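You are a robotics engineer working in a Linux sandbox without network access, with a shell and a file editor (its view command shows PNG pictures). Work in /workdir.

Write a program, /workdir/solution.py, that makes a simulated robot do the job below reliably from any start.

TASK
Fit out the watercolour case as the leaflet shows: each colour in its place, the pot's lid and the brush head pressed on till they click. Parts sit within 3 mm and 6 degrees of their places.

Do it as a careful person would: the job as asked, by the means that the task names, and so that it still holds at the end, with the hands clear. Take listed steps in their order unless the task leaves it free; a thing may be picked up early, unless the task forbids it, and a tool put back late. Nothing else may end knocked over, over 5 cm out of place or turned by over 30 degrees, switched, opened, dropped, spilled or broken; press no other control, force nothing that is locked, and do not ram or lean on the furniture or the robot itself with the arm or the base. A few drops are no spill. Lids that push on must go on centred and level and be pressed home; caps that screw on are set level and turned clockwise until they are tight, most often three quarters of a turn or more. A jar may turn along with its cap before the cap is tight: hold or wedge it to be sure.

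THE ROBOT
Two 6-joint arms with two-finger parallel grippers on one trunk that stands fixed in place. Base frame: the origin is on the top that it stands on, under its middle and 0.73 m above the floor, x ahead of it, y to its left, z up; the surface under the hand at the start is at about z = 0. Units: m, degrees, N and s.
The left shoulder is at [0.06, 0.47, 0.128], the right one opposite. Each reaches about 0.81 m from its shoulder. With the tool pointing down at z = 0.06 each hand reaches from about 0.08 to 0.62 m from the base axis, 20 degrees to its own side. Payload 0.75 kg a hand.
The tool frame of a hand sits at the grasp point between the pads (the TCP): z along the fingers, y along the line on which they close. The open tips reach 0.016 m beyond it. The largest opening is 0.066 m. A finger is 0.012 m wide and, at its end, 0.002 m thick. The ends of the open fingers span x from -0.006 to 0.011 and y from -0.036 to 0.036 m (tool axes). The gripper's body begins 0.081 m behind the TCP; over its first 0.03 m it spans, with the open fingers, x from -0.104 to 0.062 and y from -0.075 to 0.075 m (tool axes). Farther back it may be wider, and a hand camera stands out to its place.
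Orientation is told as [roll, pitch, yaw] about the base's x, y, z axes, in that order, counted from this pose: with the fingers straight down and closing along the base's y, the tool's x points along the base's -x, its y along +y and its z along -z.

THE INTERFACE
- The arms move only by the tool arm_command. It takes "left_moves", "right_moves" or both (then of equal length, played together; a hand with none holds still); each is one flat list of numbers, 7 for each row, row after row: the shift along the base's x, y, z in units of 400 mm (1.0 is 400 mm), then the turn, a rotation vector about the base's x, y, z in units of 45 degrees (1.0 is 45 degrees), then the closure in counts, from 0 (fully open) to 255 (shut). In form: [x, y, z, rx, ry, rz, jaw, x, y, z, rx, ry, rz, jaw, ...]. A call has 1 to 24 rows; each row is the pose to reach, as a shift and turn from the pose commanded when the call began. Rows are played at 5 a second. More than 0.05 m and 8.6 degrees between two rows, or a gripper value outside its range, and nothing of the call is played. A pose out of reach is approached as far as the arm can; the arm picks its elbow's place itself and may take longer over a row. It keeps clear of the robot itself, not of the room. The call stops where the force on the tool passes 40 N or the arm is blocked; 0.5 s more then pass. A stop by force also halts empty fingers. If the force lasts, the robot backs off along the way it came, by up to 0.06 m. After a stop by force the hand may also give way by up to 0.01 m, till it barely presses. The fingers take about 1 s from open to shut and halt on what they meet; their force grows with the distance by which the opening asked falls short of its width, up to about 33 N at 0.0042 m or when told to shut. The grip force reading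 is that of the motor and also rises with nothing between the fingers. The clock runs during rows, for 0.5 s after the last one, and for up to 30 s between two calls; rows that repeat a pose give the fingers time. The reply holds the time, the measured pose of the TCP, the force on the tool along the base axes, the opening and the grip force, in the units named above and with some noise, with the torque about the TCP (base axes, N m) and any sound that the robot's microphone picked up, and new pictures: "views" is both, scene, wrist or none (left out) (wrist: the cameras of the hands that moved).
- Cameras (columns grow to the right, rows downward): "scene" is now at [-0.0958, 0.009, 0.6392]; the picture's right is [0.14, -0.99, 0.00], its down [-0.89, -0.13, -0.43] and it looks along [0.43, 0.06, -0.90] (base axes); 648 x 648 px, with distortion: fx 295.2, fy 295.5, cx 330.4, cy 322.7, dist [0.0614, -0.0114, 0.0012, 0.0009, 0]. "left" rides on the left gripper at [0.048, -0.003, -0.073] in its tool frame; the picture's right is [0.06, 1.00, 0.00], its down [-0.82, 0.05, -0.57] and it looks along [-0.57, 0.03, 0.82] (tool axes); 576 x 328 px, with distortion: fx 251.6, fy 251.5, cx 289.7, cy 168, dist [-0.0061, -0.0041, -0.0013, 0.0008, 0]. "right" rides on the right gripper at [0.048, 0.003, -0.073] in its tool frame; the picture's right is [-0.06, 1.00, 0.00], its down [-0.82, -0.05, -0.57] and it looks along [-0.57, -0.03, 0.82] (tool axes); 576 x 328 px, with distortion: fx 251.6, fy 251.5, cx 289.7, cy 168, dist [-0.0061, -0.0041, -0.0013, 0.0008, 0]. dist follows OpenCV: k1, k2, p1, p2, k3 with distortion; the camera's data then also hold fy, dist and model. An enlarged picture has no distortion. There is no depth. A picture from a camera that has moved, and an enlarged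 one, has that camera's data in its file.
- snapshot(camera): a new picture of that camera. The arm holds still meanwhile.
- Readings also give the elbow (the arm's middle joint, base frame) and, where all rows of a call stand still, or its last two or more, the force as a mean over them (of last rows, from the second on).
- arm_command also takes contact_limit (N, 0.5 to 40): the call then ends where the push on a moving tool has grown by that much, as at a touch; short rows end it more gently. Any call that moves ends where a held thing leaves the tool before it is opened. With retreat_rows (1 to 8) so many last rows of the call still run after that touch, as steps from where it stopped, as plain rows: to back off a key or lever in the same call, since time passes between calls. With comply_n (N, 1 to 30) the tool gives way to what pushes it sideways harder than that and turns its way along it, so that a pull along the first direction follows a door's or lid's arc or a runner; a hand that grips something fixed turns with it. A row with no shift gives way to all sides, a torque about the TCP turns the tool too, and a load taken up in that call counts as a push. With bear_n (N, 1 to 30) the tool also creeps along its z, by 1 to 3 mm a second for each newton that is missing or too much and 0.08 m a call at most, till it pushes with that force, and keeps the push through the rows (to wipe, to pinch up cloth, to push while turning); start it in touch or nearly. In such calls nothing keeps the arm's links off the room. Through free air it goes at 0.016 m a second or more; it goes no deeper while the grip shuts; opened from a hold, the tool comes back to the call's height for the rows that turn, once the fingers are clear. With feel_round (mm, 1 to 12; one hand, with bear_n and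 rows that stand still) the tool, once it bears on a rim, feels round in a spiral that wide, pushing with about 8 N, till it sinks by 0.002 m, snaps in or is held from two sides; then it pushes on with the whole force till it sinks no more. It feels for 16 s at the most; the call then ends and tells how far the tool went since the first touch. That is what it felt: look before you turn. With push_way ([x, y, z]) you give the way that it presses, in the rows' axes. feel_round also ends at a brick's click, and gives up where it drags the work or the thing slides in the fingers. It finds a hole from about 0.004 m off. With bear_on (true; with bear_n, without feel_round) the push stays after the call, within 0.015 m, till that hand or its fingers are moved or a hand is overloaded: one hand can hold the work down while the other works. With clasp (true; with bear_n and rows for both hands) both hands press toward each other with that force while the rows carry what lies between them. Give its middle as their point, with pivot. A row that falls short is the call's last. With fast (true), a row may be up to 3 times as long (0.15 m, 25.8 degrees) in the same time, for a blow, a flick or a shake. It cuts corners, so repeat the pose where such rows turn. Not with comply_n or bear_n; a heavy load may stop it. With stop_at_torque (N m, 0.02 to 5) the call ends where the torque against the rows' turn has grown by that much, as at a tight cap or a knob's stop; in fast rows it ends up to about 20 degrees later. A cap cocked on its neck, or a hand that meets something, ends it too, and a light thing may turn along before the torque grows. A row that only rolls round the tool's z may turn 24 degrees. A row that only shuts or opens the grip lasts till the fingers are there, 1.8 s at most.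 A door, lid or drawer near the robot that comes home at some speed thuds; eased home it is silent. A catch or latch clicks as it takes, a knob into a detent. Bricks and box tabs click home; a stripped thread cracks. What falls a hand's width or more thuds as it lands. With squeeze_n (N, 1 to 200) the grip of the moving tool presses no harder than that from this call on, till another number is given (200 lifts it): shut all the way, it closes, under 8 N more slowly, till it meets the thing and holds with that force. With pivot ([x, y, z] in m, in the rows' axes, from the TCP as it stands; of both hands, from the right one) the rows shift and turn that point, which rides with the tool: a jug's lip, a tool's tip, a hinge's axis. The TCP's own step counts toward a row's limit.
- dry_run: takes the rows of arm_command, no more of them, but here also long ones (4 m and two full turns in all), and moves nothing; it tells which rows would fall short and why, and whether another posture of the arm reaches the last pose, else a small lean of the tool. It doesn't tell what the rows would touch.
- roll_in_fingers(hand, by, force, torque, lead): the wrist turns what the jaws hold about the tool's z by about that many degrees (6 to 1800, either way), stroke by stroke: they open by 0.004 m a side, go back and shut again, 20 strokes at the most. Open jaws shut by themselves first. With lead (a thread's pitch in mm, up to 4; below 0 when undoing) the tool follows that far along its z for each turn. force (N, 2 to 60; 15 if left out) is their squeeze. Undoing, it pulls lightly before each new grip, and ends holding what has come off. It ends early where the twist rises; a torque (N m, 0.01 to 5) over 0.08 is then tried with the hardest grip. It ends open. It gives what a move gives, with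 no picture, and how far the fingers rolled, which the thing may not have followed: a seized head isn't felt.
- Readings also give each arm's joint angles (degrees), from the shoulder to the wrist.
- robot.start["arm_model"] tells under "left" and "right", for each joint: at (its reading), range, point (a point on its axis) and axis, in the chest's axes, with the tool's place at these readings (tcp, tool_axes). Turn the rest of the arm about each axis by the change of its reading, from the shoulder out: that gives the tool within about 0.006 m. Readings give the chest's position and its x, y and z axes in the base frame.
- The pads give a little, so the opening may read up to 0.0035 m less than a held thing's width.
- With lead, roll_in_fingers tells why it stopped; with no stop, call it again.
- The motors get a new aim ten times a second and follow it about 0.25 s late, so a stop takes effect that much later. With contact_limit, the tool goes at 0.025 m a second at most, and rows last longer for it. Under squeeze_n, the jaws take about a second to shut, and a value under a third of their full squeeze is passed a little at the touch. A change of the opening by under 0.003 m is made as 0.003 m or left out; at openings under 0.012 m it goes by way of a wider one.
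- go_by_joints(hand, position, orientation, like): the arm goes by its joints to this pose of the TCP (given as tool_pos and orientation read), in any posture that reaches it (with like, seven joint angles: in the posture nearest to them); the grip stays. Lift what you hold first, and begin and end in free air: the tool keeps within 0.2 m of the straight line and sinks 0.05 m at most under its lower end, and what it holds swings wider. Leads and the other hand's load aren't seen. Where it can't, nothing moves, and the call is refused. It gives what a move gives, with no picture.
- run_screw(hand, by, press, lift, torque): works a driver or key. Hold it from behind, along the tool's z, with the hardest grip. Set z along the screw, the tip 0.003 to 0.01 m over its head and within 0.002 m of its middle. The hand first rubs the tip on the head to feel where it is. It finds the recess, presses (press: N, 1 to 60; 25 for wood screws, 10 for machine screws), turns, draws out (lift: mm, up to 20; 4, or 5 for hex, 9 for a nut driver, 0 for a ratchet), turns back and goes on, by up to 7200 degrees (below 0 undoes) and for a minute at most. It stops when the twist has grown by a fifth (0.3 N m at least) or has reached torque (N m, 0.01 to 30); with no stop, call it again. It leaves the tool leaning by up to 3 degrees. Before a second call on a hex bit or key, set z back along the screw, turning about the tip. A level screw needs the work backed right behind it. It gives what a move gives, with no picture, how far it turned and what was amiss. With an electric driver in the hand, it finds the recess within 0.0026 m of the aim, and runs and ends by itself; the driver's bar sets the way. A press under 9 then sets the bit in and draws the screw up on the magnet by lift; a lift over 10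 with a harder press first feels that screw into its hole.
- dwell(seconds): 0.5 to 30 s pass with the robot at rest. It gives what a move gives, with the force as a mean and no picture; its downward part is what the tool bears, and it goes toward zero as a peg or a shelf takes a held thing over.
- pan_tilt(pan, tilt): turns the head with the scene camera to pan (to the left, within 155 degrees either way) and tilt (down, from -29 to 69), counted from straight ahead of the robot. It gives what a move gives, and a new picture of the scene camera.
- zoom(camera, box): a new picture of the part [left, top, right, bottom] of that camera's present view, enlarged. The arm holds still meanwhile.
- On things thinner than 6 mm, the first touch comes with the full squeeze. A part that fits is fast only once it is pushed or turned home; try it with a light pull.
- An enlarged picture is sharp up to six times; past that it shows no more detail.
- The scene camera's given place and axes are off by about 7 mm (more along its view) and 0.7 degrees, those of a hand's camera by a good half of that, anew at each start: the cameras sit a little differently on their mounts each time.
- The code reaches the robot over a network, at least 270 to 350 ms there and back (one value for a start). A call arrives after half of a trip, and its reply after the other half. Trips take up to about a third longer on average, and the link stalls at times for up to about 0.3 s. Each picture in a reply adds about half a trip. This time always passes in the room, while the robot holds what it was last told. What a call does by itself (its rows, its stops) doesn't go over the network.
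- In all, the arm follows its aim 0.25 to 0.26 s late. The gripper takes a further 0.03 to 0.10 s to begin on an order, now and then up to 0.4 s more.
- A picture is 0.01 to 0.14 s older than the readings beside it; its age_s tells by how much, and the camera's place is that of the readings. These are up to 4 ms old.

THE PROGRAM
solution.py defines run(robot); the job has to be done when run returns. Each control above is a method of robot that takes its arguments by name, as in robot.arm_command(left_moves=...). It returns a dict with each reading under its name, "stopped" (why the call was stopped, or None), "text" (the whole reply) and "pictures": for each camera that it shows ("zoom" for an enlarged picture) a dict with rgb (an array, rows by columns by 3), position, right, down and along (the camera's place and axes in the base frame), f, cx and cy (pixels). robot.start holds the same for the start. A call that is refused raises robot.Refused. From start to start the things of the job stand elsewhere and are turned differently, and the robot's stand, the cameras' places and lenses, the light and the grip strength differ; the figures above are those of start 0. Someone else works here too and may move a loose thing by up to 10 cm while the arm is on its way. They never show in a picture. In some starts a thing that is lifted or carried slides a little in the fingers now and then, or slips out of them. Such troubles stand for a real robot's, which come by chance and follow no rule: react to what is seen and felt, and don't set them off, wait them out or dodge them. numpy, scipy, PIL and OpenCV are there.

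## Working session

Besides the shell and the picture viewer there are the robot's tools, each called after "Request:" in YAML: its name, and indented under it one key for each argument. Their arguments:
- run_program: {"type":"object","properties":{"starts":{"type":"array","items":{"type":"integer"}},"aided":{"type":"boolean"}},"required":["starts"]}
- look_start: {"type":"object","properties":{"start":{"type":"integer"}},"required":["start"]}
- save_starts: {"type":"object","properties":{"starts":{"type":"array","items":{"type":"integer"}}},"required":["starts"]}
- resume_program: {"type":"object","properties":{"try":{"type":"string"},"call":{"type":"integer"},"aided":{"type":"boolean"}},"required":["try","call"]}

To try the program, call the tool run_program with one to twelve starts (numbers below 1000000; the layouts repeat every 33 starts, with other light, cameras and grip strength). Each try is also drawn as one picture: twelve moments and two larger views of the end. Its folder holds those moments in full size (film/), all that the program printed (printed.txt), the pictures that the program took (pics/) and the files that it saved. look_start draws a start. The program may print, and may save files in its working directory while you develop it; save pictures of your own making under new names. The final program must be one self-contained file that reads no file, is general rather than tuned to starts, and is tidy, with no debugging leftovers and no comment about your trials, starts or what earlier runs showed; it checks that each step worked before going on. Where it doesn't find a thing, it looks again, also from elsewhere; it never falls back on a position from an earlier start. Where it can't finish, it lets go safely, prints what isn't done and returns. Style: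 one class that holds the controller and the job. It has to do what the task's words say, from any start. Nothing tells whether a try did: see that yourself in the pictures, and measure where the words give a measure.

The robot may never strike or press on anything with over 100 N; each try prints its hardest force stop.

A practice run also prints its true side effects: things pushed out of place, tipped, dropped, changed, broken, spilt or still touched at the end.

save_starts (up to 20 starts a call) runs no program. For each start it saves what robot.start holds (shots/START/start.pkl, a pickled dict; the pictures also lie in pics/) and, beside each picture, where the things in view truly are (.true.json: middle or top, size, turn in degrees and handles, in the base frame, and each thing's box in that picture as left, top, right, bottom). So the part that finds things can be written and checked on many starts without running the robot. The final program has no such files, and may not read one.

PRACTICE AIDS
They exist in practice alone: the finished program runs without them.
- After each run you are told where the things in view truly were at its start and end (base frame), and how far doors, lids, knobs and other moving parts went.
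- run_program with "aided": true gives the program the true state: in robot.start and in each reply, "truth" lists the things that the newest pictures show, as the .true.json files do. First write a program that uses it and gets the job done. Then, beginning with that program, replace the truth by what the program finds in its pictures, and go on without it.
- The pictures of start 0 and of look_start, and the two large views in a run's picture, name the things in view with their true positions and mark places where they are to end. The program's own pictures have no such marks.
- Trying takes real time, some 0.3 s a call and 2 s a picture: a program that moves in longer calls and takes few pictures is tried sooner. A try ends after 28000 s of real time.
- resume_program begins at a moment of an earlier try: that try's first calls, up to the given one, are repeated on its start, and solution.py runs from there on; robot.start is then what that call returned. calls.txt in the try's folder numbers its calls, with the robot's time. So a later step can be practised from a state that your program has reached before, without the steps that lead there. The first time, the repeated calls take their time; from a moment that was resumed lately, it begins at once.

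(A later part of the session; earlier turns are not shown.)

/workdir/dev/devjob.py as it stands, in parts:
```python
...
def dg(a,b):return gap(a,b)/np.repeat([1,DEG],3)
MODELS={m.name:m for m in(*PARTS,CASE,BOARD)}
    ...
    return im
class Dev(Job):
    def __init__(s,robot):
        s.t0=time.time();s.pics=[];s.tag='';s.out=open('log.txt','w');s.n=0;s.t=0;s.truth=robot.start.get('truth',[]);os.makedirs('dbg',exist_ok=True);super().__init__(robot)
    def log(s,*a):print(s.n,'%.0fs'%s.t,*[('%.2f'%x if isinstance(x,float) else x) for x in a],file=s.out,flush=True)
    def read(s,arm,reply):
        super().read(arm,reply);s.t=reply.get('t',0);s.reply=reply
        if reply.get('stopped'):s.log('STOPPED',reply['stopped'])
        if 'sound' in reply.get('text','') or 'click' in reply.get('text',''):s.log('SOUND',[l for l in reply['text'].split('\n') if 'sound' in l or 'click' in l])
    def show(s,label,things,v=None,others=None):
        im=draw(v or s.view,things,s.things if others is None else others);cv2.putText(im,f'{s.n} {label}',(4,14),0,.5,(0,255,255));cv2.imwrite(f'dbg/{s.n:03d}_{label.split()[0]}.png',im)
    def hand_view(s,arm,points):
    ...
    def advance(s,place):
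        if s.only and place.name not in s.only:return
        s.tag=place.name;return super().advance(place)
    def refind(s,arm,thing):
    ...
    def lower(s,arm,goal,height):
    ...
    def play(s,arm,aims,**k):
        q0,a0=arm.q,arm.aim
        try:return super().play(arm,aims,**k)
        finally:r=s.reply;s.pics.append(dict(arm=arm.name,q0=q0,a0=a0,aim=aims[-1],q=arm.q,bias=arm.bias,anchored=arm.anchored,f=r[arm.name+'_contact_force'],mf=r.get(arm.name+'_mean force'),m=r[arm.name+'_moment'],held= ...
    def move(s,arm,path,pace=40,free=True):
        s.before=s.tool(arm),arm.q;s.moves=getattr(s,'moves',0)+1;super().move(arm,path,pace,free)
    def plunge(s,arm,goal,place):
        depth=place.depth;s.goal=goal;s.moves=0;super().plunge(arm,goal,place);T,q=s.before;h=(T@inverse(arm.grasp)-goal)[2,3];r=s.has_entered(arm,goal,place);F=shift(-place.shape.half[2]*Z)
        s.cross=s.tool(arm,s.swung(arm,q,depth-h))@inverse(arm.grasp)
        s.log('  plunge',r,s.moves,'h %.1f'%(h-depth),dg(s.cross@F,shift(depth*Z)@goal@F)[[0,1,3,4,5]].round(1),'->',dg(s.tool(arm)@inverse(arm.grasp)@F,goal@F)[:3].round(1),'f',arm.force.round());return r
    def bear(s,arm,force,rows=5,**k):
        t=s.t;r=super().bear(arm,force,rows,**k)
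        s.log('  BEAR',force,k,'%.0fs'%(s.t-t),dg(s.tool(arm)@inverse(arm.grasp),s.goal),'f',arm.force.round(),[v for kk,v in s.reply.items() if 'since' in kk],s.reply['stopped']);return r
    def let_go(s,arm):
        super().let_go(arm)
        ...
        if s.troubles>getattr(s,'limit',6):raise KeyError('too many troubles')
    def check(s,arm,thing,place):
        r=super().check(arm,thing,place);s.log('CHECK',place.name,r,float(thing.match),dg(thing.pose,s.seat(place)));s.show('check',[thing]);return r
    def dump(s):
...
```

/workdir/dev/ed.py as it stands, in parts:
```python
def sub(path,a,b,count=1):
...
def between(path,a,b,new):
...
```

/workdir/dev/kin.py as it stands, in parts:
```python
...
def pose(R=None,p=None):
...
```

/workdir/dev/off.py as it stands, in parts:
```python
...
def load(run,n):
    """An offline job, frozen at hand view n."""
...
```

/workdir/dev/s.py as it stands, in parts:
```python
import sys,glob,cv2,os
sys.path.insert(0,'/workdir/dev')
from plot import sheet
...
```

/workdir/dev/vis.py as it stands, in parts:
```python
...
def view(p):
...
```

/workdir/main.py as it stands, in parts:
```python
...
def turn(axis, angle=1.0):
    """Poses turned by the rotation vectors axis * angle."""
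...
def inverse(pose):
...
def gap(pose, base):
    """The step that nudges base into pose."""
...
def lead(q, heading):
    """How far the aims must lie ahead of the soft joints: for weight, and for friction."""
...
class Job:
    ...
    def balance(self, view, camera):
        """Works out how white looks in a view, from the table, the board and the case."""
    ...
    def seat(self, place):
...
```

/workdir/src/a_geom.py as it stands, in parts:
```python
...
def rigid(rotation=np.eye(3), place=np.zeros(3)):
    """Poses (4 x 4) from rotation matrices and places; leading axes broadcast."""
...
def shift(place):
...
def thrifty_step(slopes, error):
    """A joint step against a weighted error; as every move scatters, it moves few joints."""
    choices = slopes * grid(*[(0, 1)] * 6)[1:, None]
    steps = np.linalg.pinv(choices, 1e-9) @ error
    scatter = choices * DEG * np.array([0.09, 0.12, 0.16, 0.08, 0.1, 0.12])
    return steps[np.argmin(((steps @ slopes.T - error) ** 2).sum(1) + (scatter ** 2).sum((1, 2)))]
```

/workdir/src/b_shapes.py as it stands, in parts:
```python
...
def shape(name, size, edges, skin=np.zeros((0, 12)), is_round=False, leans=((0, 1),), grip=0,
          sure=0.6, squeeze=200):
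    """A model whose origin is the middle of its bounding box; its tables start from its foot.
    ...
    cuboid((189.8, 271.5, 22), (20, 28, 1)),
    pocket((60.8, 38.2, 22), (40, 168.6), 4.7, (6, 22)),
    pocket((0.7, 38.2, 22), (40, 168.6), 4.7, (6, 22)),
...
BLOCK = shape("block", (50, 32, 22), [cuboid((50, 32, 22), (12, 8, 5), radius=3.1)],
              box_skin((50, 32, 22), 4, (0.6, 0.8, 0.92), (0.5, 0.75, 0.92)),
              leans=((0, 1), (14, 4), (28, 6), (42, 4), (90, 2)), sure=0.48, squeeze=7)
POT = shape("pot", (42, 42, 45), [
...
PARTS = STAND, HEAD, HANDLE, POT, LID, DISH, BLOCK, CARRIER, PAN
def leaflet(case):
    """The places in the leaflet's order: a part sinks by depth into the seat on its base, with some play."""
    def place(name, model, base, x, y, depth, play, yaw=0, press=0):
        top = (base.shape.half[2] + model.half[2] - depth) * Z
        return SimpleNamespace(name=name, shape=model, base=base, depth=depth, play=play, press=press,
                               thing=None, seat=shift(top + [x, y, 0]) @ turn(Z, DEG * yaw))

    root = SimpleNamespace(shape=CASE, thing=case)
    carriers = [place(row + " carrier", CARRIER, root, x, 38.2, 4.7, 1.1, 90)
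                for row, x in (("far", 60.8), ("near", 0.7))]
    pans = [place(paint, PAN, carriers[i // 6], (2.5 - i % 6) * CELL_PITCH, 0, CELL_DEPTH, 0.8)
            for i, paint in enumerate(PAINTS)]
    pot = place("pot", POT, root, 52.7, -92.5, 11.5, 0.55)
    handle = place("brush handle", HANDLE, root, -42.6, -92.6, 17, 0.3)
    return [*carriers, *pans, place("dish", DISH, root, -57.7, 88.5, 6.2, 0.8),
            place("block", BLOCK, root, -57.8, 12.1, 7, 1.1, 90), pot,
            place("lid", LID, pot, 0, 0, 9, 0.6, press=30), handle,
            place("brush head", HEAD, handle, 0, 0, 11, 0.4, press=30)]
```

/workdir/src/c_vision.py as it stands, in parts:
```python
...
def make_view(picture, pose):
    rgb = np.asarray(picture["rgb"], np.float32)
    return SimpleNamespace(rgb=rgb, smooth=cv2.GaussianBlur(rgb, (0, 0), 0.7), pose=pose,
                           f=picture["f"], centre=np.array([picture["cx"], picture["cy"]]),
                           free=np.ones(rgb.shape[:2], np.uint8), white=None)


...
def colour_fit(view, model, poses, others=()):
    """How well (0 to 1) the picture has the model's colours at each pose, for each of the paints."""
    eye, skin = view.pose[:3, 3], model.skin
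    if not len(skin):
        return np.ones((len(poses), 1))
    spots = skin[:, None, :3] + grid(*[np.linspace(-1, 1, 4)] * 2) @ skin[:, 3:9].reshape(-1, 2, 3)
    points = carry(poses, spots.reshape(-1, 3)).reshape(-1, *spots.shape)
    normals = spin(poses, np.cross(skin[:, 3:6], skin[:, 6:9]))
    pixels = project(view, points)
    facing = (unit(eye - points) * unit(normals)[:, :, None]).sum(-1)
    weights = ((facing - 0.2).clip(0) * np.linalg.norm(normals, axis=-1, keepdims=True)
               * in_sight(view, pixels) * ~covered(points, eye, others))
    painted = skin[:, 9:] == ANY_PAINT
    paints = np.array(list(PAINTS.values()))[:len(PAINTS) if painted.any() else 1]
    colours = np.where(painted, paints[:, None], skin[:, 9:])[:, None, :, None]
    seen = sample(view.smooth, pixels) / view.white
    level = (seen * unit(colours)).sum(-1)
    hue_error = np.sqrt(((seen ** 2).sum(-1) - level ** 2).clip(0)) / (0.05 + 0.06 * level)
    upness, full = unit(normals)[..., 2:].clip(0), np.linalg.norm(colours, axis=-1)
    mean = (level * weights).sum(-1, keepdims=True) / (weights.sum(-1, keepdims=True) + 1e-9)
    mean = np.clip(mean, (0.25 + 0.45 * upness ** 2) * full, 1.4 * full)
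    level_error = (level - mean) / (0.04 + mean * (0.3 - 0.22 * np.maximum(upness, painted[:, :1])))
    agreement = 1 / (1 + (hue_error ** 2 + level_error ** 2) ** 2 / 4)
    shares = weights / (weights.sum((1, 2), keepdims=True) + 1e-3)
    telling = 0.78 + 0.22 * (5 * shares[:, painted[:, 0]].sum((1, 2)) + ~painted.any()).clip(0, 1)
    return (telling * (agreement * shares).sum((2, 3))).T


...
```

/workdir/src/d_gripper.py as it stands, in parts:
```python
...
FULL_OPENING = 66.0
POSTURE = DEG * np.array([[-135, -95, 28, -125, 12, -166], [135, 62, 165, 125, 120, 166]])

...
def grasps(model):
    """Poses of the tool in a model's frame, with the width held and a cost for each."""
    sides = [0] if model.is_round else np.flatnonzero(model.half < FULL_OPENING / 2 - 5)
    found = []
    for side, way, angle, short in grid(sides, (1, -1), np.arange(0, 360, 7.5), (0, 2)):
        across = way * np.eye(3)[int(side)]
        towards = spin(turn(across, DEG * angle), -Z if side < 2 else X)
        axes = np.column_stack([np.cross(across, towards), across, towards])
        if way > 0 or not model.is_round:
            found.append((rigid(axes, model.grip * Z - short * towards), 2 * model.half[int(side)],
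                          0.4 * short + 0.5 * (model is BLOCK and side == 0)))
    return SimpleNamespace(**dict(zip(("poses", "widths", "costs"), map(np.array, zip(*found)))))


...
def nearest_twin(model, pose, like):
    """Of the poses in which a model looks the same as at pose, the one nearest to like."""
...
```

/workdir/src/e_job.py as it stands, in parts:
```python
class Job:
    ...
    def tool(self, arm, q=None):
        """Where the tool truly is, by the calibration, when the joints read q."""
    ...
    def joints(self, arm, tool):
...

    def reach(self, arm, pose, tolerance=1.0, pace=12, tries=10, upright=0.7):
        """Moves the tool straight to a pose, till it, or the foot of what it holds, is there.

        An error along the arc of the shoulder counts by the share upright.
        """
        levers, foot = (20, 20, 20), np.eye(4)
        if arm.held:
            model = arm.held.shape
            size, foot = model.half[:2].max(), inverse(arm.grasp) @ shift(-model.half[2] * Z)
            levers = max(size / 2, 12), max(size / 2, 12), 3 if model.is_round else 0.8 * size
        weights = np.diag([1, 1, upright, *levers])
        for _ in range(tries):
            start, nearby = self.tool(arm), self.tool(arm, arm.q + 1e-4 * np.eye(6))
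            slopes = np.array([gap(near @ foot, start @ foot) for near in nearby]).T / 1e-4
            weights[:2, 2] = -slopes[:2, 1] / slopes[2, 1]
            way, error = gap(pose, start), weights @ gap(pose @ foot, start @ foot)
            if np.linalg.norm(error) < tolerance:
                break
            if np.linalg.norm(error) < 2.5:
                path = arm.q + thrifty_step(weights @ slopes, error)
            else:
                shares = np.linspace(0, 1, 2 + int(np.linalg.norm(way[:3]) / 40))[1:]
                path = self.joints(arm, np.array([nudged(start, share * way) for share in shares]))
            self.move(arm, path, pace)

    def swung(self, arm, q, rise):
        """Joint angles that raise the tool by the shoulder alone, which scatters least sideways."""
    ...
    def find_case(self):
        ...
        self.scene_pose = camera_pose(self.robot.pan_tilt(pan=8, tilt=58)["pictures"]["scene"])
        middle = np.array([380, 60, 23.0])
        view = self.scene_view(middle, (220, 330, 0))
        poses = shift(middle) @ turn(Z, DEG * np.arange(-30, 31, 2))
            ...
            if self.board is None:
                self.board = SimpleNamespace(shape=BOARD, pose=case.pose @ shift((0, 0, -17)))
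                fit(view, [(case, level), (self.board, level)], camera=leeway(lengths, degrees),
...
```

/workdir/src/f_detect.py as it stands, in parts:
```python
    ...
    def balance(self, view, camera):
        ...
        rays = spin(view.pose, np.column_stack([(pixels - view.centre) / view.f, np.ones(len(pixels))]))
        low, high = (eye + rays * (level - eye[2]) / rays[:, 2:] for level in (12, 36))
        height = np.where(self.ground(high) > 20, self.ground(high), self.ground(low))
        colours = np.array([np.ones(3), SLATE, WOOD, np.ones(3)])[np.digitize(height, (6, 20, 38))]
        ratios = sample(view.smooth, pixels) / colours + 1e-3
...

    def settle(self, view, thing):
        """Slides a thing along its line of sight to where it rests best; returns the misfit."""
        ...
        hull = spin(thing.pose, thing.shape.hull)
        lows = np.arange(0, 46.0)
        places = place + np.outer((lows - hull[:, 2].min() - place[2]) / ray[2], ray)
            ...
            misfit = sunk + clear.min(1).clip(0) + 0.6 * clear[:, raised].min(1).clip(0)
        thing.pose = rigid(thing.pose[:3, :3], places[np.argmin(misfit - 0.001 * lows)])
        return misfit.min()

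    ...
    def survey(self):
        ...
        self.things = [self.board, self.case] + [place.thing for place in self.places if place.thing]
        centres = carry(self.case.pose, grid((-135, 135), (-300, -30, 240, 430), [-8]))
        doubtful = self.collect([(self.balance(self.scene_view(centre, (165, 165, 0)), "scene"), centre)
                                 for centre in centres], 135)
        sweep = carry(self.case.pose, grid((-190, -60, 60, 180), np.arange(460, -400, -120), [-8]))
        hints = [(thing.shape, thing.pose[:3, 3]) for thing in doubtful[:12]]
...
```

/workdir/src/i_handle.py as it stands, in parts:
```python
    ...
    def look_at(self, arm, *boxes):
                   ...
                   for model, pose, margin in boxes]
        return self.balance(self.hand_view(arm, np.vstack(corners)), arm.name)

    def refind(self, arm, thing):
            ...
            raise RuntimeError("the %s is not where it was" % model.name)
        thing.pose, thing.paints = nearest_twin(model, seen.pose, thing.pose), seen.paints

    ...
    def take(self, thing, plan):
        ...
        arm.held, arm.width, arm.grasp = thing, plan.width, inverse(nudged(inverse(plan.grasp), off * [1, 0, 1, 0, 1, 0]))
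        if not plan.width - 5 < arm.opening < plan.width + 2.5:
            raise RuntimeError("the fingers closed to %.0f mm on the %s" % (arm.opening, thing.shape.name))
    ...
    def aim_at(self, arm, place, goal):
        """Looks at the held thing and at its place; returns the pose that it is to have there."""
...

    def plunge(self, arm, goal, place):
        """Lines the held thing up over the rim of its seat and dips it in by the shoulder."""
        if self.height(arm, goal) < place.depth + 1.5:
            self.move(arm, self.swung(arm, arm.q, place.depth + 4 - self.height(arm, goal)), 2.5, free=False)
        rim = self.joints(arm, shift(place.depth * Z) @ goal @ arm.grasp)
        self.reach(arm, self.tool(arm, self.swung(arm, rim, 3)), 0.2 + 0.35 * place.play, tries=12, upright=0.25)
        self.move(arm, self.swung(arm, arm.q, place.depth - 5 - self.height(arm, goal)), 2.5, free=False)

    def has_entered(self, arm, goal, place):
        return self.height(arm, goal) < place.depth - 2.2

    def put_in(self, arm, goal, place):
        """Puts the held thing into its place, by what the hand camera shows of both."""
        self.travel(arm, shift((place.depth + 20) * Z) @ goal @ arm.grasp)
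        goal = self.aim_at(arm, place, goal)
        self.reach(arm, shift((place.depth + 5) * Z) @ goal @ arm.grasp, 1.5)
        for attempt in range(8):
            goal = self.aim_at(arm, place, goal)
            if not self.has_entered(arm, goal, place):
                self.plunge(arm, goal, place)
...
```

```bash
cd /workdir; head -3 runs/025_start3/calls.txt; python3 - <<'E'
import sys;sys.path.insert(0,'dev')
from ed import *
# true heights
sub('src/e_job.py','middle = np.array([380, 60, 23.0])','middle = np.array([380, 60, 26.0])')
sub('src/e_job.py','shift((0, 0, -17))','shift((0, 0, -20))')
sub('src/f_detect.py','for level in (12, 36))','for level in (12, 39))')
sub('src/f_detect.py','(6, 20, 38)','(6, 20, 41)')
sub('src/f_detect.py','np.arange(0, 46.0)','np.arange(0, 49.0)')
sub('src/f_detect.py','(-300, -30, 240, 430), [-8])','(-300, -30, 240, 430), [-11])')
sub('src/f_detect.py','np.arange(460, -400, -120), [-8])','np.arange(460, -400, -120), [-11])')
sub('src/b_shapes.py','(40, 168.6), 4.7,','(40, 168.6), 4.2,',0)
sub('src/b_shapes.py','x, 38.2, 4.7, 1.1, 90','x, 38.2, 4.2, 1.1, 90')
sub('src/b_shapes.py','sure=0.48, squeeze=7','sure=0.48, squeeze=4')
sub('src/d_gripper.py','0.5 * (model is BLOCK and side == 0)','1.5 * (model is BLOCK and side == 0)')
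# line-up
sub('src/a_geom.py','''    choices = slopes * grid''','''    slopes[:3, 5] = 0
    choices = slopes * grid''')
sub('src/e_job.py','levers = max(size / 2, 12), max(size / 2, 12), 3 if','levers = max(size / 2, 8), max(size / 2, 8), 3 if')
# seat-aware settle
sub('src/f_detect.py','''        thing.pose = rigid(thing.pose[:3, :3], places''','''        for seat in self.vacant_seats(thing.shape):
            away = np.linalg.norm(places - seat[:3, 3], axis=1)
            misfit = np.where(away < 2, away / 10 - 0.2, misfit)
        thing.pose = rigid(thing.pose[:3, :3], places''')
sub('src/f_detect.py','np.arange(0, 49.0)','np.arange(0, 96.0)')
sub('src/f_detect.py','''    def settle(''','''    def vacant_seats(self, model):
        return [self.seat(place) for place in self.places
                if place.shape is model and place.base.thing and not place.thing]

    def settle(''')
E
cat > /tmp/p.py <<'E'
import sys;sys.path.insert(0,'/workdir/dev')
from ed import *
sub('dev/devjob.py','class Dev(Job):','''class Counter:
    def __init__(s,robot,n=0):s.r=robot;s.n=n;s.start=robot.start;s.Refused=robot.Refused;s.keys=set(robot.start);s.hook=None
    def __getattr__(s,name):
        f=getattr(s.r,name)
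        def call(**k):
            s.n+=1;r=f(**k)
            if s.hook:s.hook(name,r)
            return r
        return call
class Pk(pickle.Pickler):
    def persistent_id(s,o):
        if isinstance(o,SimpleNamespace):
            if hasattr(o,'hull'):return o.name
            if hasattr(o,'smooth'):return 'view'
class Un(pickle.Unpickler):
    def persistent_load(s,i):return MODELS.get(i)
class Dev(Job):
    def save(s):
        Pk(open(f'dbg/state{s.robot.n}.pk','wb')).dump({k:v for k,v in vars(s).items() if k not in('robot','out','pics','reply','grasps','truth') and not callable(v)});s.log('state',s.robot.n)
    @classmethod
    def resume(cls,robot,run,n):
        import glob
        s=cls.__new__(cls);vars(s).update(Un(open(glob.glob(f'/workdir/runs/{run}*/dbg/state{n}.pk')[0],'rb')).load())
        s.robot=Counter(robot,n);s.robot.hook=s.hook;s.out=open('log.txt','w');s.pics=[];s.t0=time.time();os.makedirs('dbg',exist_ok=True);s.grasps={m.name:grasps(m) for m in PARTS};s.prepare=lambda:None;s.troubles=0
        s.places=[p for p in s.places]
        for p,f in zip(s.places,leaflet(s.case)):vars(p).update({k:v for k,v in vars(f).items() if k not in('thing','base')})
        return s
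    def hook(s,name,r):
        new={k:v for k,v in r.items() if not k.startswith(('left_','right_','chest','head pan')) and k not in('t','text','stopped','pictures','truth')}
        if new:s.log('KEYS',new)
        if any(w in r['text'] for w in('sound','click','thud','heard')):s.log('SOUND',[l for l in r['text'].split('\\n') if any(w in l for w in('sound','click','thud','heard'))])
    def go(s,f=None):
        try:(f or s.run)()
        except Exception as e:
            import traceback;s.log('EXC',traceback.format_exc()[-700:] if not isinstance(e,KeyError) else e)
        finally:s.dump()''')
sub('dev/devjob.py',"os.makedirs('dbg',exist_ok=True);super().__init__(robot)","os.makedirs('dbg',exist_ok=True);robot=Counter(robot);robot.hook=s.hook;super().__init__(robot)")
between('dev/devjob.py',"        if 'sound' in reply.get","    def show","")
sub('dev/devjob.py',"s.tag=place.name;return","s.tag=place.name;s.save();return")
E
python3 /tmp/p.py; ./build.sh; cd dev; python3 s.py 025_start3 3 0.8 041_refind 043_refind 019_refind 040_check 052_reg 053_check
```

```text
1 3.2 s arm_command
2 8.0 s arm_command
3 9.4 s pan_tilt
['041_refind.png', '043_refind.png', '019_refind.png', '040_check.png', '052_register.png', '053_check.png']
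```

View /tmp/a.png

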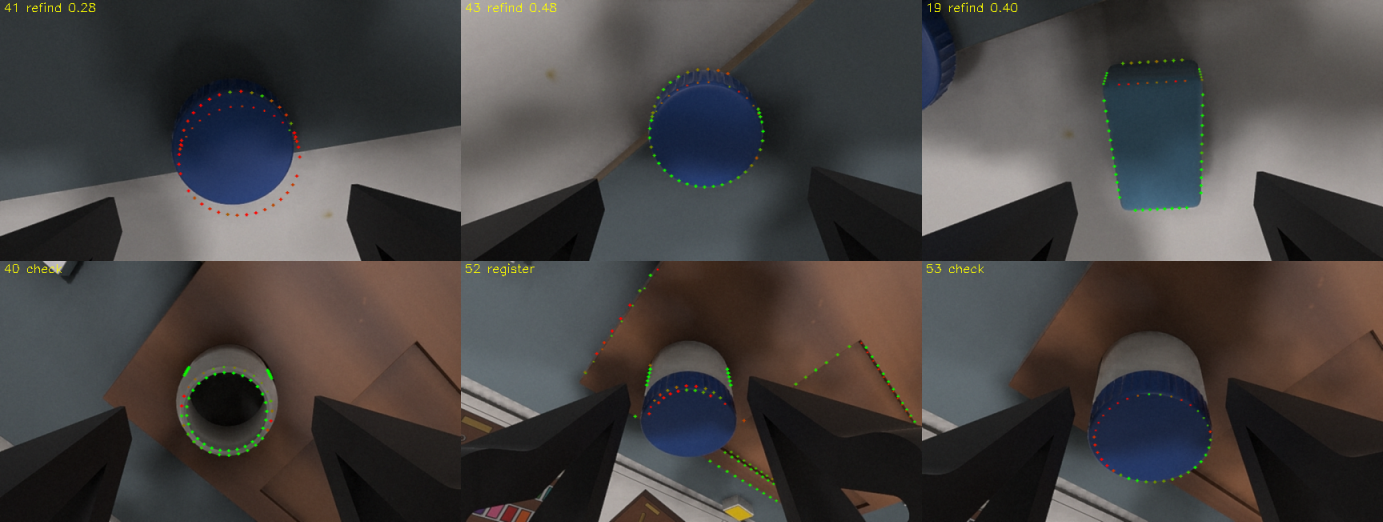

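```bash
cd /workdir; cat > /tmp/p.py <<'E'
import sys;sys.path.insert(0,'/workdir/dev')
from ed import *
sub('src/c_vision.py','np.uint8), white=None)','np.uint8), white=None, shade=0)')
sub('src/c_vision.py','''(0.25 + 0.45 * upness ** 2) * full, 1.4 * full)
    level_error = (level - mean) / (0.04 + mean * (0.3 - 0.22 * np.maximum(upness, painted[:, :1])))''',
'''(0.25 + 0.45 * upness ** 2) * (1 - view.shade) * full, 1.4 * full)
    evenness = np.maximum(upness, painted[:, :1]) * (1 - 2 * view.shade)
    level_error = (level - mean) / (0.04 + mean * (0.3 - 0.22 * evenness))''')
sub('src/i_handle.py','''        return self.balance(self.hand_view(arm, np.vstack(corners)), arm.name)''',
'''        view = self.balance(self.hand_view(arm, np.vstack(corners)), arm.name)
        view.shade = 0.45
        return view''')
sub('src/i_handle.py','''thing.pose, thing.paints = nearest_twin(model, seen.pose, thing.pose), seen.paints''','''thing.pose = nearest_twin(model, seen.pose, thing.pose)
        thing.paints = (thing.paints + seen.paints) / 2''')
sub('src/i_handle.py','''plan.width - 5 < arm.opening''','''plan.width - 7 < arm.opening''')
sub('src/e_job.py','''    def reach(self''','''    def slopes(self, arm, point):
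        """How a frame that rides on the tool moves (6 rows) with each joint (6 columns)."""
        here = self.tool(arm) @ point
        nearby = self.tool(arm, arm.q + 1e-4 * np.eye(6)) @ point
        return np.array([gap(near, here) for near in nearby]).T / 1e-4

    def reach(self''')
sub('src/e_job.py','''            start, nearby = self.tool(arm), self.tool(arm, arm.q + 1e-4 * np.eye(6))
            slopes = np.array([gap(near @ foot, start @ foot) for near in nearby]).T / 1e-4
''','''            start, slopes = self.tool(arm), self.slopes(arm, foot)
''')
between('src/i_handle.py','    def bear(','    def let_go','''    def press(self, arm, goal, most):
        """Presses the held thing down toward a pose, harder by steps; tells whether it clicked."""
        give = -self.slopes(arm, inverse(arm.grasp))[2] / STIFFNESS
        for force in np.arange(8, 2 * most, 5):
            q = self.joints(arm, shift(self.height(arm, goal) * Z) @ goal @ arm.grasp)
            aim = q + lead(q, np.array([0, 0.7, 1, 0, 0, 0])) + arm.bias + force * give
            reply = self.play(arm, np.linspace(arm.aim, aim, 3)[[1, 2, 2]])
            if "click" in reply["text"] or arm.force[2] > most:
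                break
        return "click" in reply["text"]

''')
sub('src/d_gripper.py','POSTURE =','STIFFNESS = 1000 * np.array([550, 550, 700, 70, 70, 70])\nPOSTURE =')
between('src/i_handle.py','    def plunge(','    def has_entered','''    def plunge(self, arm, goal, place):
        """Lines the held thing up over the rim of its seat and dips it in by the shoulder."""
        if self.height(arm, goal) < place.depth + 1.5:
            self.move(arm, self.swung(arm, arm.q, place.depth + 4.5 - self.height(arm, goal)), 2.5, free=False)
        rim = self.joints(arm, shift(place.depth * Z) @ goal @ arm.grasp)
        above = np.clip(self.height(arm, goal) - place.depth, 2.5, 4.5)
        self.reach(arm, self.tool(arm, self.swung(arm, rim, above)), 0.4 + 0.2 * place.play, tries=6, upright=0.25)
        self.move(arm, self.swung(arm, arm.q, place.depth - 4.5 - self.height(arm, goal)), 2.5, free=False)

    def rub(self, arm, radius):
        """Slides the held thing round in a spiral, by the wrist alone, so that it can drop in."""
        foot = inverse(arm.grasp) @ shift(-arm.held.shape.half[2] * Z)
        turns = np.linspace(0, 4, 25)[1:]
        spiral = turn(Z, 2 * np.pi * turns)[:, :2, 0] * radius * np.minimum(0.3 + turns / 4.5, 8 - 2 * turns)[:, None]
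        aims = np.tile(arm.aim, (len(turns), 1))
        aims[:, 3:5] += spiral @ np.linalg.inv(self.slopes(arm, foot)[:2, 3:5]).T
        self.play(arm, aims)

''')
between('src/i_handle.py','        for attempt in range(8):','    def check','''        for attempt in range(12):
            goal = self.aim_at(arm, place, goal)
            if not self.has_entered(arm, goal, place):
                self.plunge(arm, goal, place)
            if attempt and not self.has_entered(arm, goal, place):
                self.rub(arm, 3)
            if self.has_entered(arm, goal, place):
                break
        for height in np.arange(place.depth - 7, -5, -4):
            if self.height(arm, goal) < 0.8 or self.lower(arm, goal, height) > height + 4:
                break
        if place.press:
            self.press(arm, goal, place.press)
        self.let_go(arm)

''')
sub('src/b_shapes.py','-92.5, 11.5, 0.55)','-92.5, 11.5, 0.55, press=22)')
between('dev/devjob.py','    def bear(','    def let_go','''    def rub(s,arm,radius):
        super().rub(arm,radius);F=shift(-arm.held.shape.half[2]*Z);s.log('  rub',dg(s.tool(arm)@inverse(arm.grasp)@F,s.goal@F).round(1),'f',arm.force.round())
    def press(s,arm,goal,most):
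        s.goal=goal;s.pressing=True
        try:r=super().press(arm,goal,most)
        finally:s.pressing=False
        s.log('  PRESSED',r);return r
    pressing=False
''')
sub('dev/devjob.py',"        finally:r=s.reply;","        finally:\n            if s.pressing:s.log('    p',dg(s.tool(arm)@inverse(arm.grasp),s.goal).round(1),arm.force.round())\n            r=s.reply;")
E
python3 /tmp/p.py; ./build.sh; cat > solution.py <<'E'
import sys
sys.path.insert(0,'/workdir');sys.path.insert(0,'/workdir/dev')
from devjob import *
class E(Dev):
    def check(s,arm,thing,place):
        return super().check(arm,thing,place) or True
def run(robot):
    J=E(robot);J.limit=1;J.sweep=False;J.only=['pot','lid','brush handle','brush head']
    J.go()
E
python3 -c "import sys;sys.path.insert(0,'dev');import devjob"
```

```text
(no output)
```

Request:
run_program:
  starts: [1,3,4,6]
  aided: true

```text
start 1: the program ran to its end; ended at 496 s after 271 calls; force stops 0; side effects: none; picture: runs/026_start1/film.png
truly, at the start (base frame, m): pan carrier middle [0.471, -0.199, 0.018], turned 82.0 degrees; pan carrier middle [0.405, -0.183, 0.018], turned -90.0 degrees; yellow paint pan middle [0.34, 0.5, 0.015], turned -145.0 degrees; orange paint pan middle [0.205, 0.328, 0.019], turned 159.0 degrees; red paint pan middle [0.539, 0.415, 0.007], turned 172.0 degrees; pink paint pan middle [0.242, 0.513, 0.007], turned 30.0 degrees; purple paint pan middle [0.389, 0.467, 0.019], turned 173.0 degrees; blue paint pan middle [0.389, 0.349, 0.019], turned -96.0 degrees; teal paint pan middle [0.221, 0.396, 0.019], turned 170.0 degrees; green paint pan middle [0.291, 0.453, 0.019], turned 76.0 degrees; beige paint pan middle [0.324, 0.26, 0.019], turned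 42.0 degrees; brown paint pan middle [0.435, 0.471, 0.019], turned 10.0 degrees; grey paint pan middle [0.49, 0.406, 0.019], turned 25.0 degrees; black paint pan middle [0.163, 0.222, 0.007], turned 93.0 degrees; mixing dish middle [0.32, -0.135, 0.021], turned -169.0 degrees; blotting block middle [0.206, 0.141, 0.023], turned -31.0 degrees
truly, at the end (base frame, m): pan carrier middle [0.471, -0.199, 0.018], turned 82.0 degrees; pan carrier middle [0.405, -0.183, 0.018], turned -90.0 degrees; yellow paint pan middle [0.34, 0.501, 0.014], turned -144.0 degrees; orange paint pan middle [0.205, 0.328, 0.019], turned 159.0 degrees; red paint pan middle [0.539, 0.415, 0.007], turned 172.0 degrees; pink paint pan middle [0.242, 0.513, 0.007], turned 30.0 degrees; purple paint pan middle [0.389, 0.467, 0.019], turned 173.0 degrees; blue paint pan middle [0.389, 0.349, 0.019], turned -96.0 degrees; teal paint pan middle [0.221, 0.396, 0.019], turned 170.0 degrees; green paint pan middle [0.291, 0.453, 0.019], turned 76.0 degrees; beige paint pan middle [0.324, 0.26, 0.019], turned 42.0 degrees; brown paint pan middle [0.435, 0.471, 0.019], turned 10.0 degrees; grey paint pan middle [0.49, 0.406, 0.019], turned 25.0 degrees; black paint pan middle [0.163, 0.222, 0.007], turned 93.0 degrees; mixing dish middle [0.32, -0.135, 0.021], turned -169.0 degrees; blotting block middle [0.206, 0.141, 0.023], turned -31.0 degrees

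start 3: the program ran to its end; ended at 748 s after 397 calls; force stops 0; side effects: none; picture: runs/026_start3/film.png
truly, at the start (base frame, m): pan carrier middle [0.531, -0.268, 0.017], turned -27.0 degrees; pan carrier middle [0.405, -0.233, 0.018], turned -90.0 degrees; yellow paint pan middle [0.504, 0.097, 0.019], turned 173.0 degrees; orange paint pan middle [0.336, 0.353, 0.019], turned 82.0 degrees; red paint pan middle [0.204, 0.212, 0.019], turned -15.0 degrees; pink paint pan middle [0.261, 0.308, 0.019], turned -131.0 degrees; purple paint pan middle [0.22, 0.261, 0.019], turned -113.0 degrees; blue paint pan middle [0.544, 0.35, 0.007], turned -2.0 degrees; teal paint pan middle [0.219, 0.441, 0.019], turned -10.0 degrees; green paint pan middle [0.164, 0.338, 0.007], turned -161.0 degrees; beige paint pan middle [0.487, 0.201, 0.019], turned 95.0 degrees; brown paint pan middle [0.547, 0.274, 0.007], turned -96.0 degrees; grey paint pan middle [0.363, 0.212, 0.019], turned -133.0 degrees; black paint pan middle [0.27, 0.228, 0.019], turned 176.0 degrees; mixing dish middle [0.211, -0.002, 0.021], turned 158.0 degrees; blotting block middle [0.18, -0.285, 0.017], turned -74.0 degrees
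truly, at the end (base frame, m): pan carrier middle [0.531, -0.268, 0.017], turned -27.0 degrees; pan carrier middle [0.405, -0.233, 0.018], turned -90.0 degrees; yellow paint pan middle [0.504, 0.097, 0.019], turned 173.0 degrees; orange paint pan middle [0.336, 0.353, 0.019], turned 82.0 degrees; red paint pan middle [0.204, 0.212, 0.019], turned -15.0 degrees; pink paint pan middle [0.261, 0.308, 0.019], turned -131.0 degrees; purple paint pan middle [0.22, 0.261, 0.019], turned -113.0 degrees; blue paint pan middle [0.544, 0.35, 0.007], turned -2.0 degrees; teal paint pan middle [0.219, 0.441, 0.019], turned -10.0 degrees; green paint pan middle [0.164, 0.338, 0.007], turned -161.0 degrees; beige paint pan middle [0.487, 0.201, 0.019], turned 95.0 degrees; brown paint pan middle [0.547, 0.274, 0.007], turned -96.0 degrees; grey paint pan middle [0.363, 0.212, 0.019], turned -133.0 degrees; black paint pan middle [0.27, 0.228, 0.019], turned 176.0 degrees; mixing dish middle [0.211, -0.002, 0.021], turned 158.0 degrees; blotting block middle [0.18, -0.285, 0.017], turned -74.0 degrees

start 4: the program ran to its end; ended at 388 s after 189 calls; force stops 0; side effects: none; picture: runs/026_start4/film.png
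truly, at the start (base frame, m): pan carrier middle [0.543, -0.291, 0.015], turned 59.0 degrees; pan carrier middle [0.405, -0.233, 0.018], turned -90.0 degrees; yellow paint pan middle [0.176, 0.021, 0.007], turned 174.0 degrees; orange paint pan middle [0.506, 0.459, 0.012], turned -35.0 degrees; red paint pan middle [0.481, 0.139, 0.019], turned -85.0 degrees; pink paint pan middle [0.188, 0.265, 0.014], turned 75.0 degrees; purple paint pan middle [0.413, 0.478, 0.007], turned 114.0 degrees; blue paint pan middle [0.267, 0.313, 0.019], turned -164.0 degrees; teal paint pan middle [0.216, 0.149, 0.019], turned -60.0 degrees; green paint pan middle [0.541, 0.335, 0.007], turned -145.0 degrees; beige paint pan middle [0.484, 0.054, 0.019], turned 98.0 degrees; brown paint pan middle [0.379, 0.422, 0.019], turned -1.0 degrees; grey paint pan middle [0.505, 0.185, 0.019], turned -49.0 degrees; black paint pan middle [0.465, 0.288, 0.019], turned 58.0 degrees; mixing dish middle [0.205, -0.073, 0.021], turned -20.0 degrees; blotting block middle [0.239, -0.214, 0.023], turned 135.0 degrees
truly, at the end (base frame, m): pan carrier middle [0.543, -0.291, 0.015], turned 59.0 degrees; pan carrier middle [0.405, -0.233, 0.018], turned -90.0 degrees; yellow paint pan middle [0.176, 0.021, 0.007], turned 174.0 degrees; orange paint pan middle [0.506, 0.46, 0.012], turned -35.0 degrees; red paint pan middle [0.481, 0.139, 0.019], turned -85.0 degrees; pink paint pan middle [0.188, 0.265, 0.013], turned 76.0 degrees; purple paint pan middle [0.413, 0.478, 0.007], turned 114.0 degrees; blue paint pan middle [0.267, 0.313, 0.019], turned -164.0 degrees; teal paint pan middle [0.216, 0.149, 0.019], turned -60.0 degrees; green paint pan middle [0.541, 0.335, 0.007], turned -145.0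 degrees; beige paint pan middle [0.484, 0.054, 0.019], turned 98.0 degrees; brown paint pan middle [0.379, 0.422, 0.019], turned -1.0 degrees; grey paint pan middle [0.505, 0.185, 0.019], turned -49.0 degrees; black paint pan middle [0.465, 0.288, 0.019], turned 58.0 degrees; mixing dish middle [0.205, -0.073, 0.021], turned -20.0 degrees; blotting block middle [0.239, -0.214, 0.023], turned 135.0 degrees

start 6: the program ran to its end; ended at 428 s after 214 calls; force stops 0; side effects: none; picture: runs/026_start6/film.png
truly, at the start (base frame, m): pan carrier middle [0.521, -0.241, 0.018], turned 120.0 degrees; pan carrier middle [0.405, -0.183, 0.018], turned -90.0 degrees; yellow paint pan middle [0.399, 0.521, 0.007], turned -18.0 degrees; orange paint pan middle [0.443, 0.505, 0.013], turned 22.0 degrees; red paint pan middle [0.201, 0.079, 0.019], turned -19.0 degrees; pink paint pan middle [0.548, 0.426, 0.007], turned -84.0 degrees; purple paint pan middle [0.228, 0.018, 0.019], turned 102.0 degrees; blue paint pan middle [0.54, 0.47, 0.007], turned -76.0 degrees; teal paint pan middle [0.248, 0.408, 0.019], turned 117.0 degrees; green paint pan middle [0.179, 0.304, 0.007], turned 77.0 degrees; beige paint pan middle [0.265, 0.51, 0.007], turned 67.0 degrees; brown paint pan middle [0.442, 0.243, 0.019], turned 89.0 degrees; grey paint pan middle [0.323, 0.468, 0.019], turned 77.0 degrees; black paint pan middle [0.501, 0.085, 0.019], turned 1.0 degrees; mixing dish middle [0.255, -0.188, 0.021], turned -121.0 degrees; blotting block middle [0.206, 0.15, 0.023], turned 167.0 degrees
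truly, at the end (base frame, m): pan carrier middle [0.521, -0.241, 0.018], turned 120.0 degrees; pan carrier middle [0.405, -0.183, 0.018], turned -90.0 degrees; yellow paint pan middle [0.399, 0.521, 0.007], turned -18.0 degrees; orange paint pan middle [0.443, 0.505, 0.013], turned 21.0 degrees; red paint pan middle [0.201, 0.079, 0.019], turned -19.0 degrees; pink paint pan middle [0.548, 0.426, 0.007], turned -84.0 degrees; purple paint pan middle [0.228, 0.018, 0.019], turned 102.0 degrees; blue paint pan middle [0.54, 0.47, 0.007], turned -76.0 degrees; teal paint pan middle [0.248, 0.408, 0.019], turned 117.0 degrees; green paint pan middle [0.179, 0.304, 0.007], turned 77.0 degrees; beige paint pan middle [0.265, 0.51, 0.007], turned 67.0 degrees; brown paint pan middle [0.442, 0.243, 0.019], turned 89.0 degrees; grey paint pan middle [0.323, 0.468, 0.019], turned 77.0 degrees; black paint pan middle [0.501, 0.085, 0.019], turned 1.0 degrees; mixing dish middle [0.255, -0.188, 0.021], turned -121.0 degrees; blotting block middle [0.206, 0.15, 0.023], turned 167.0 degrees
```

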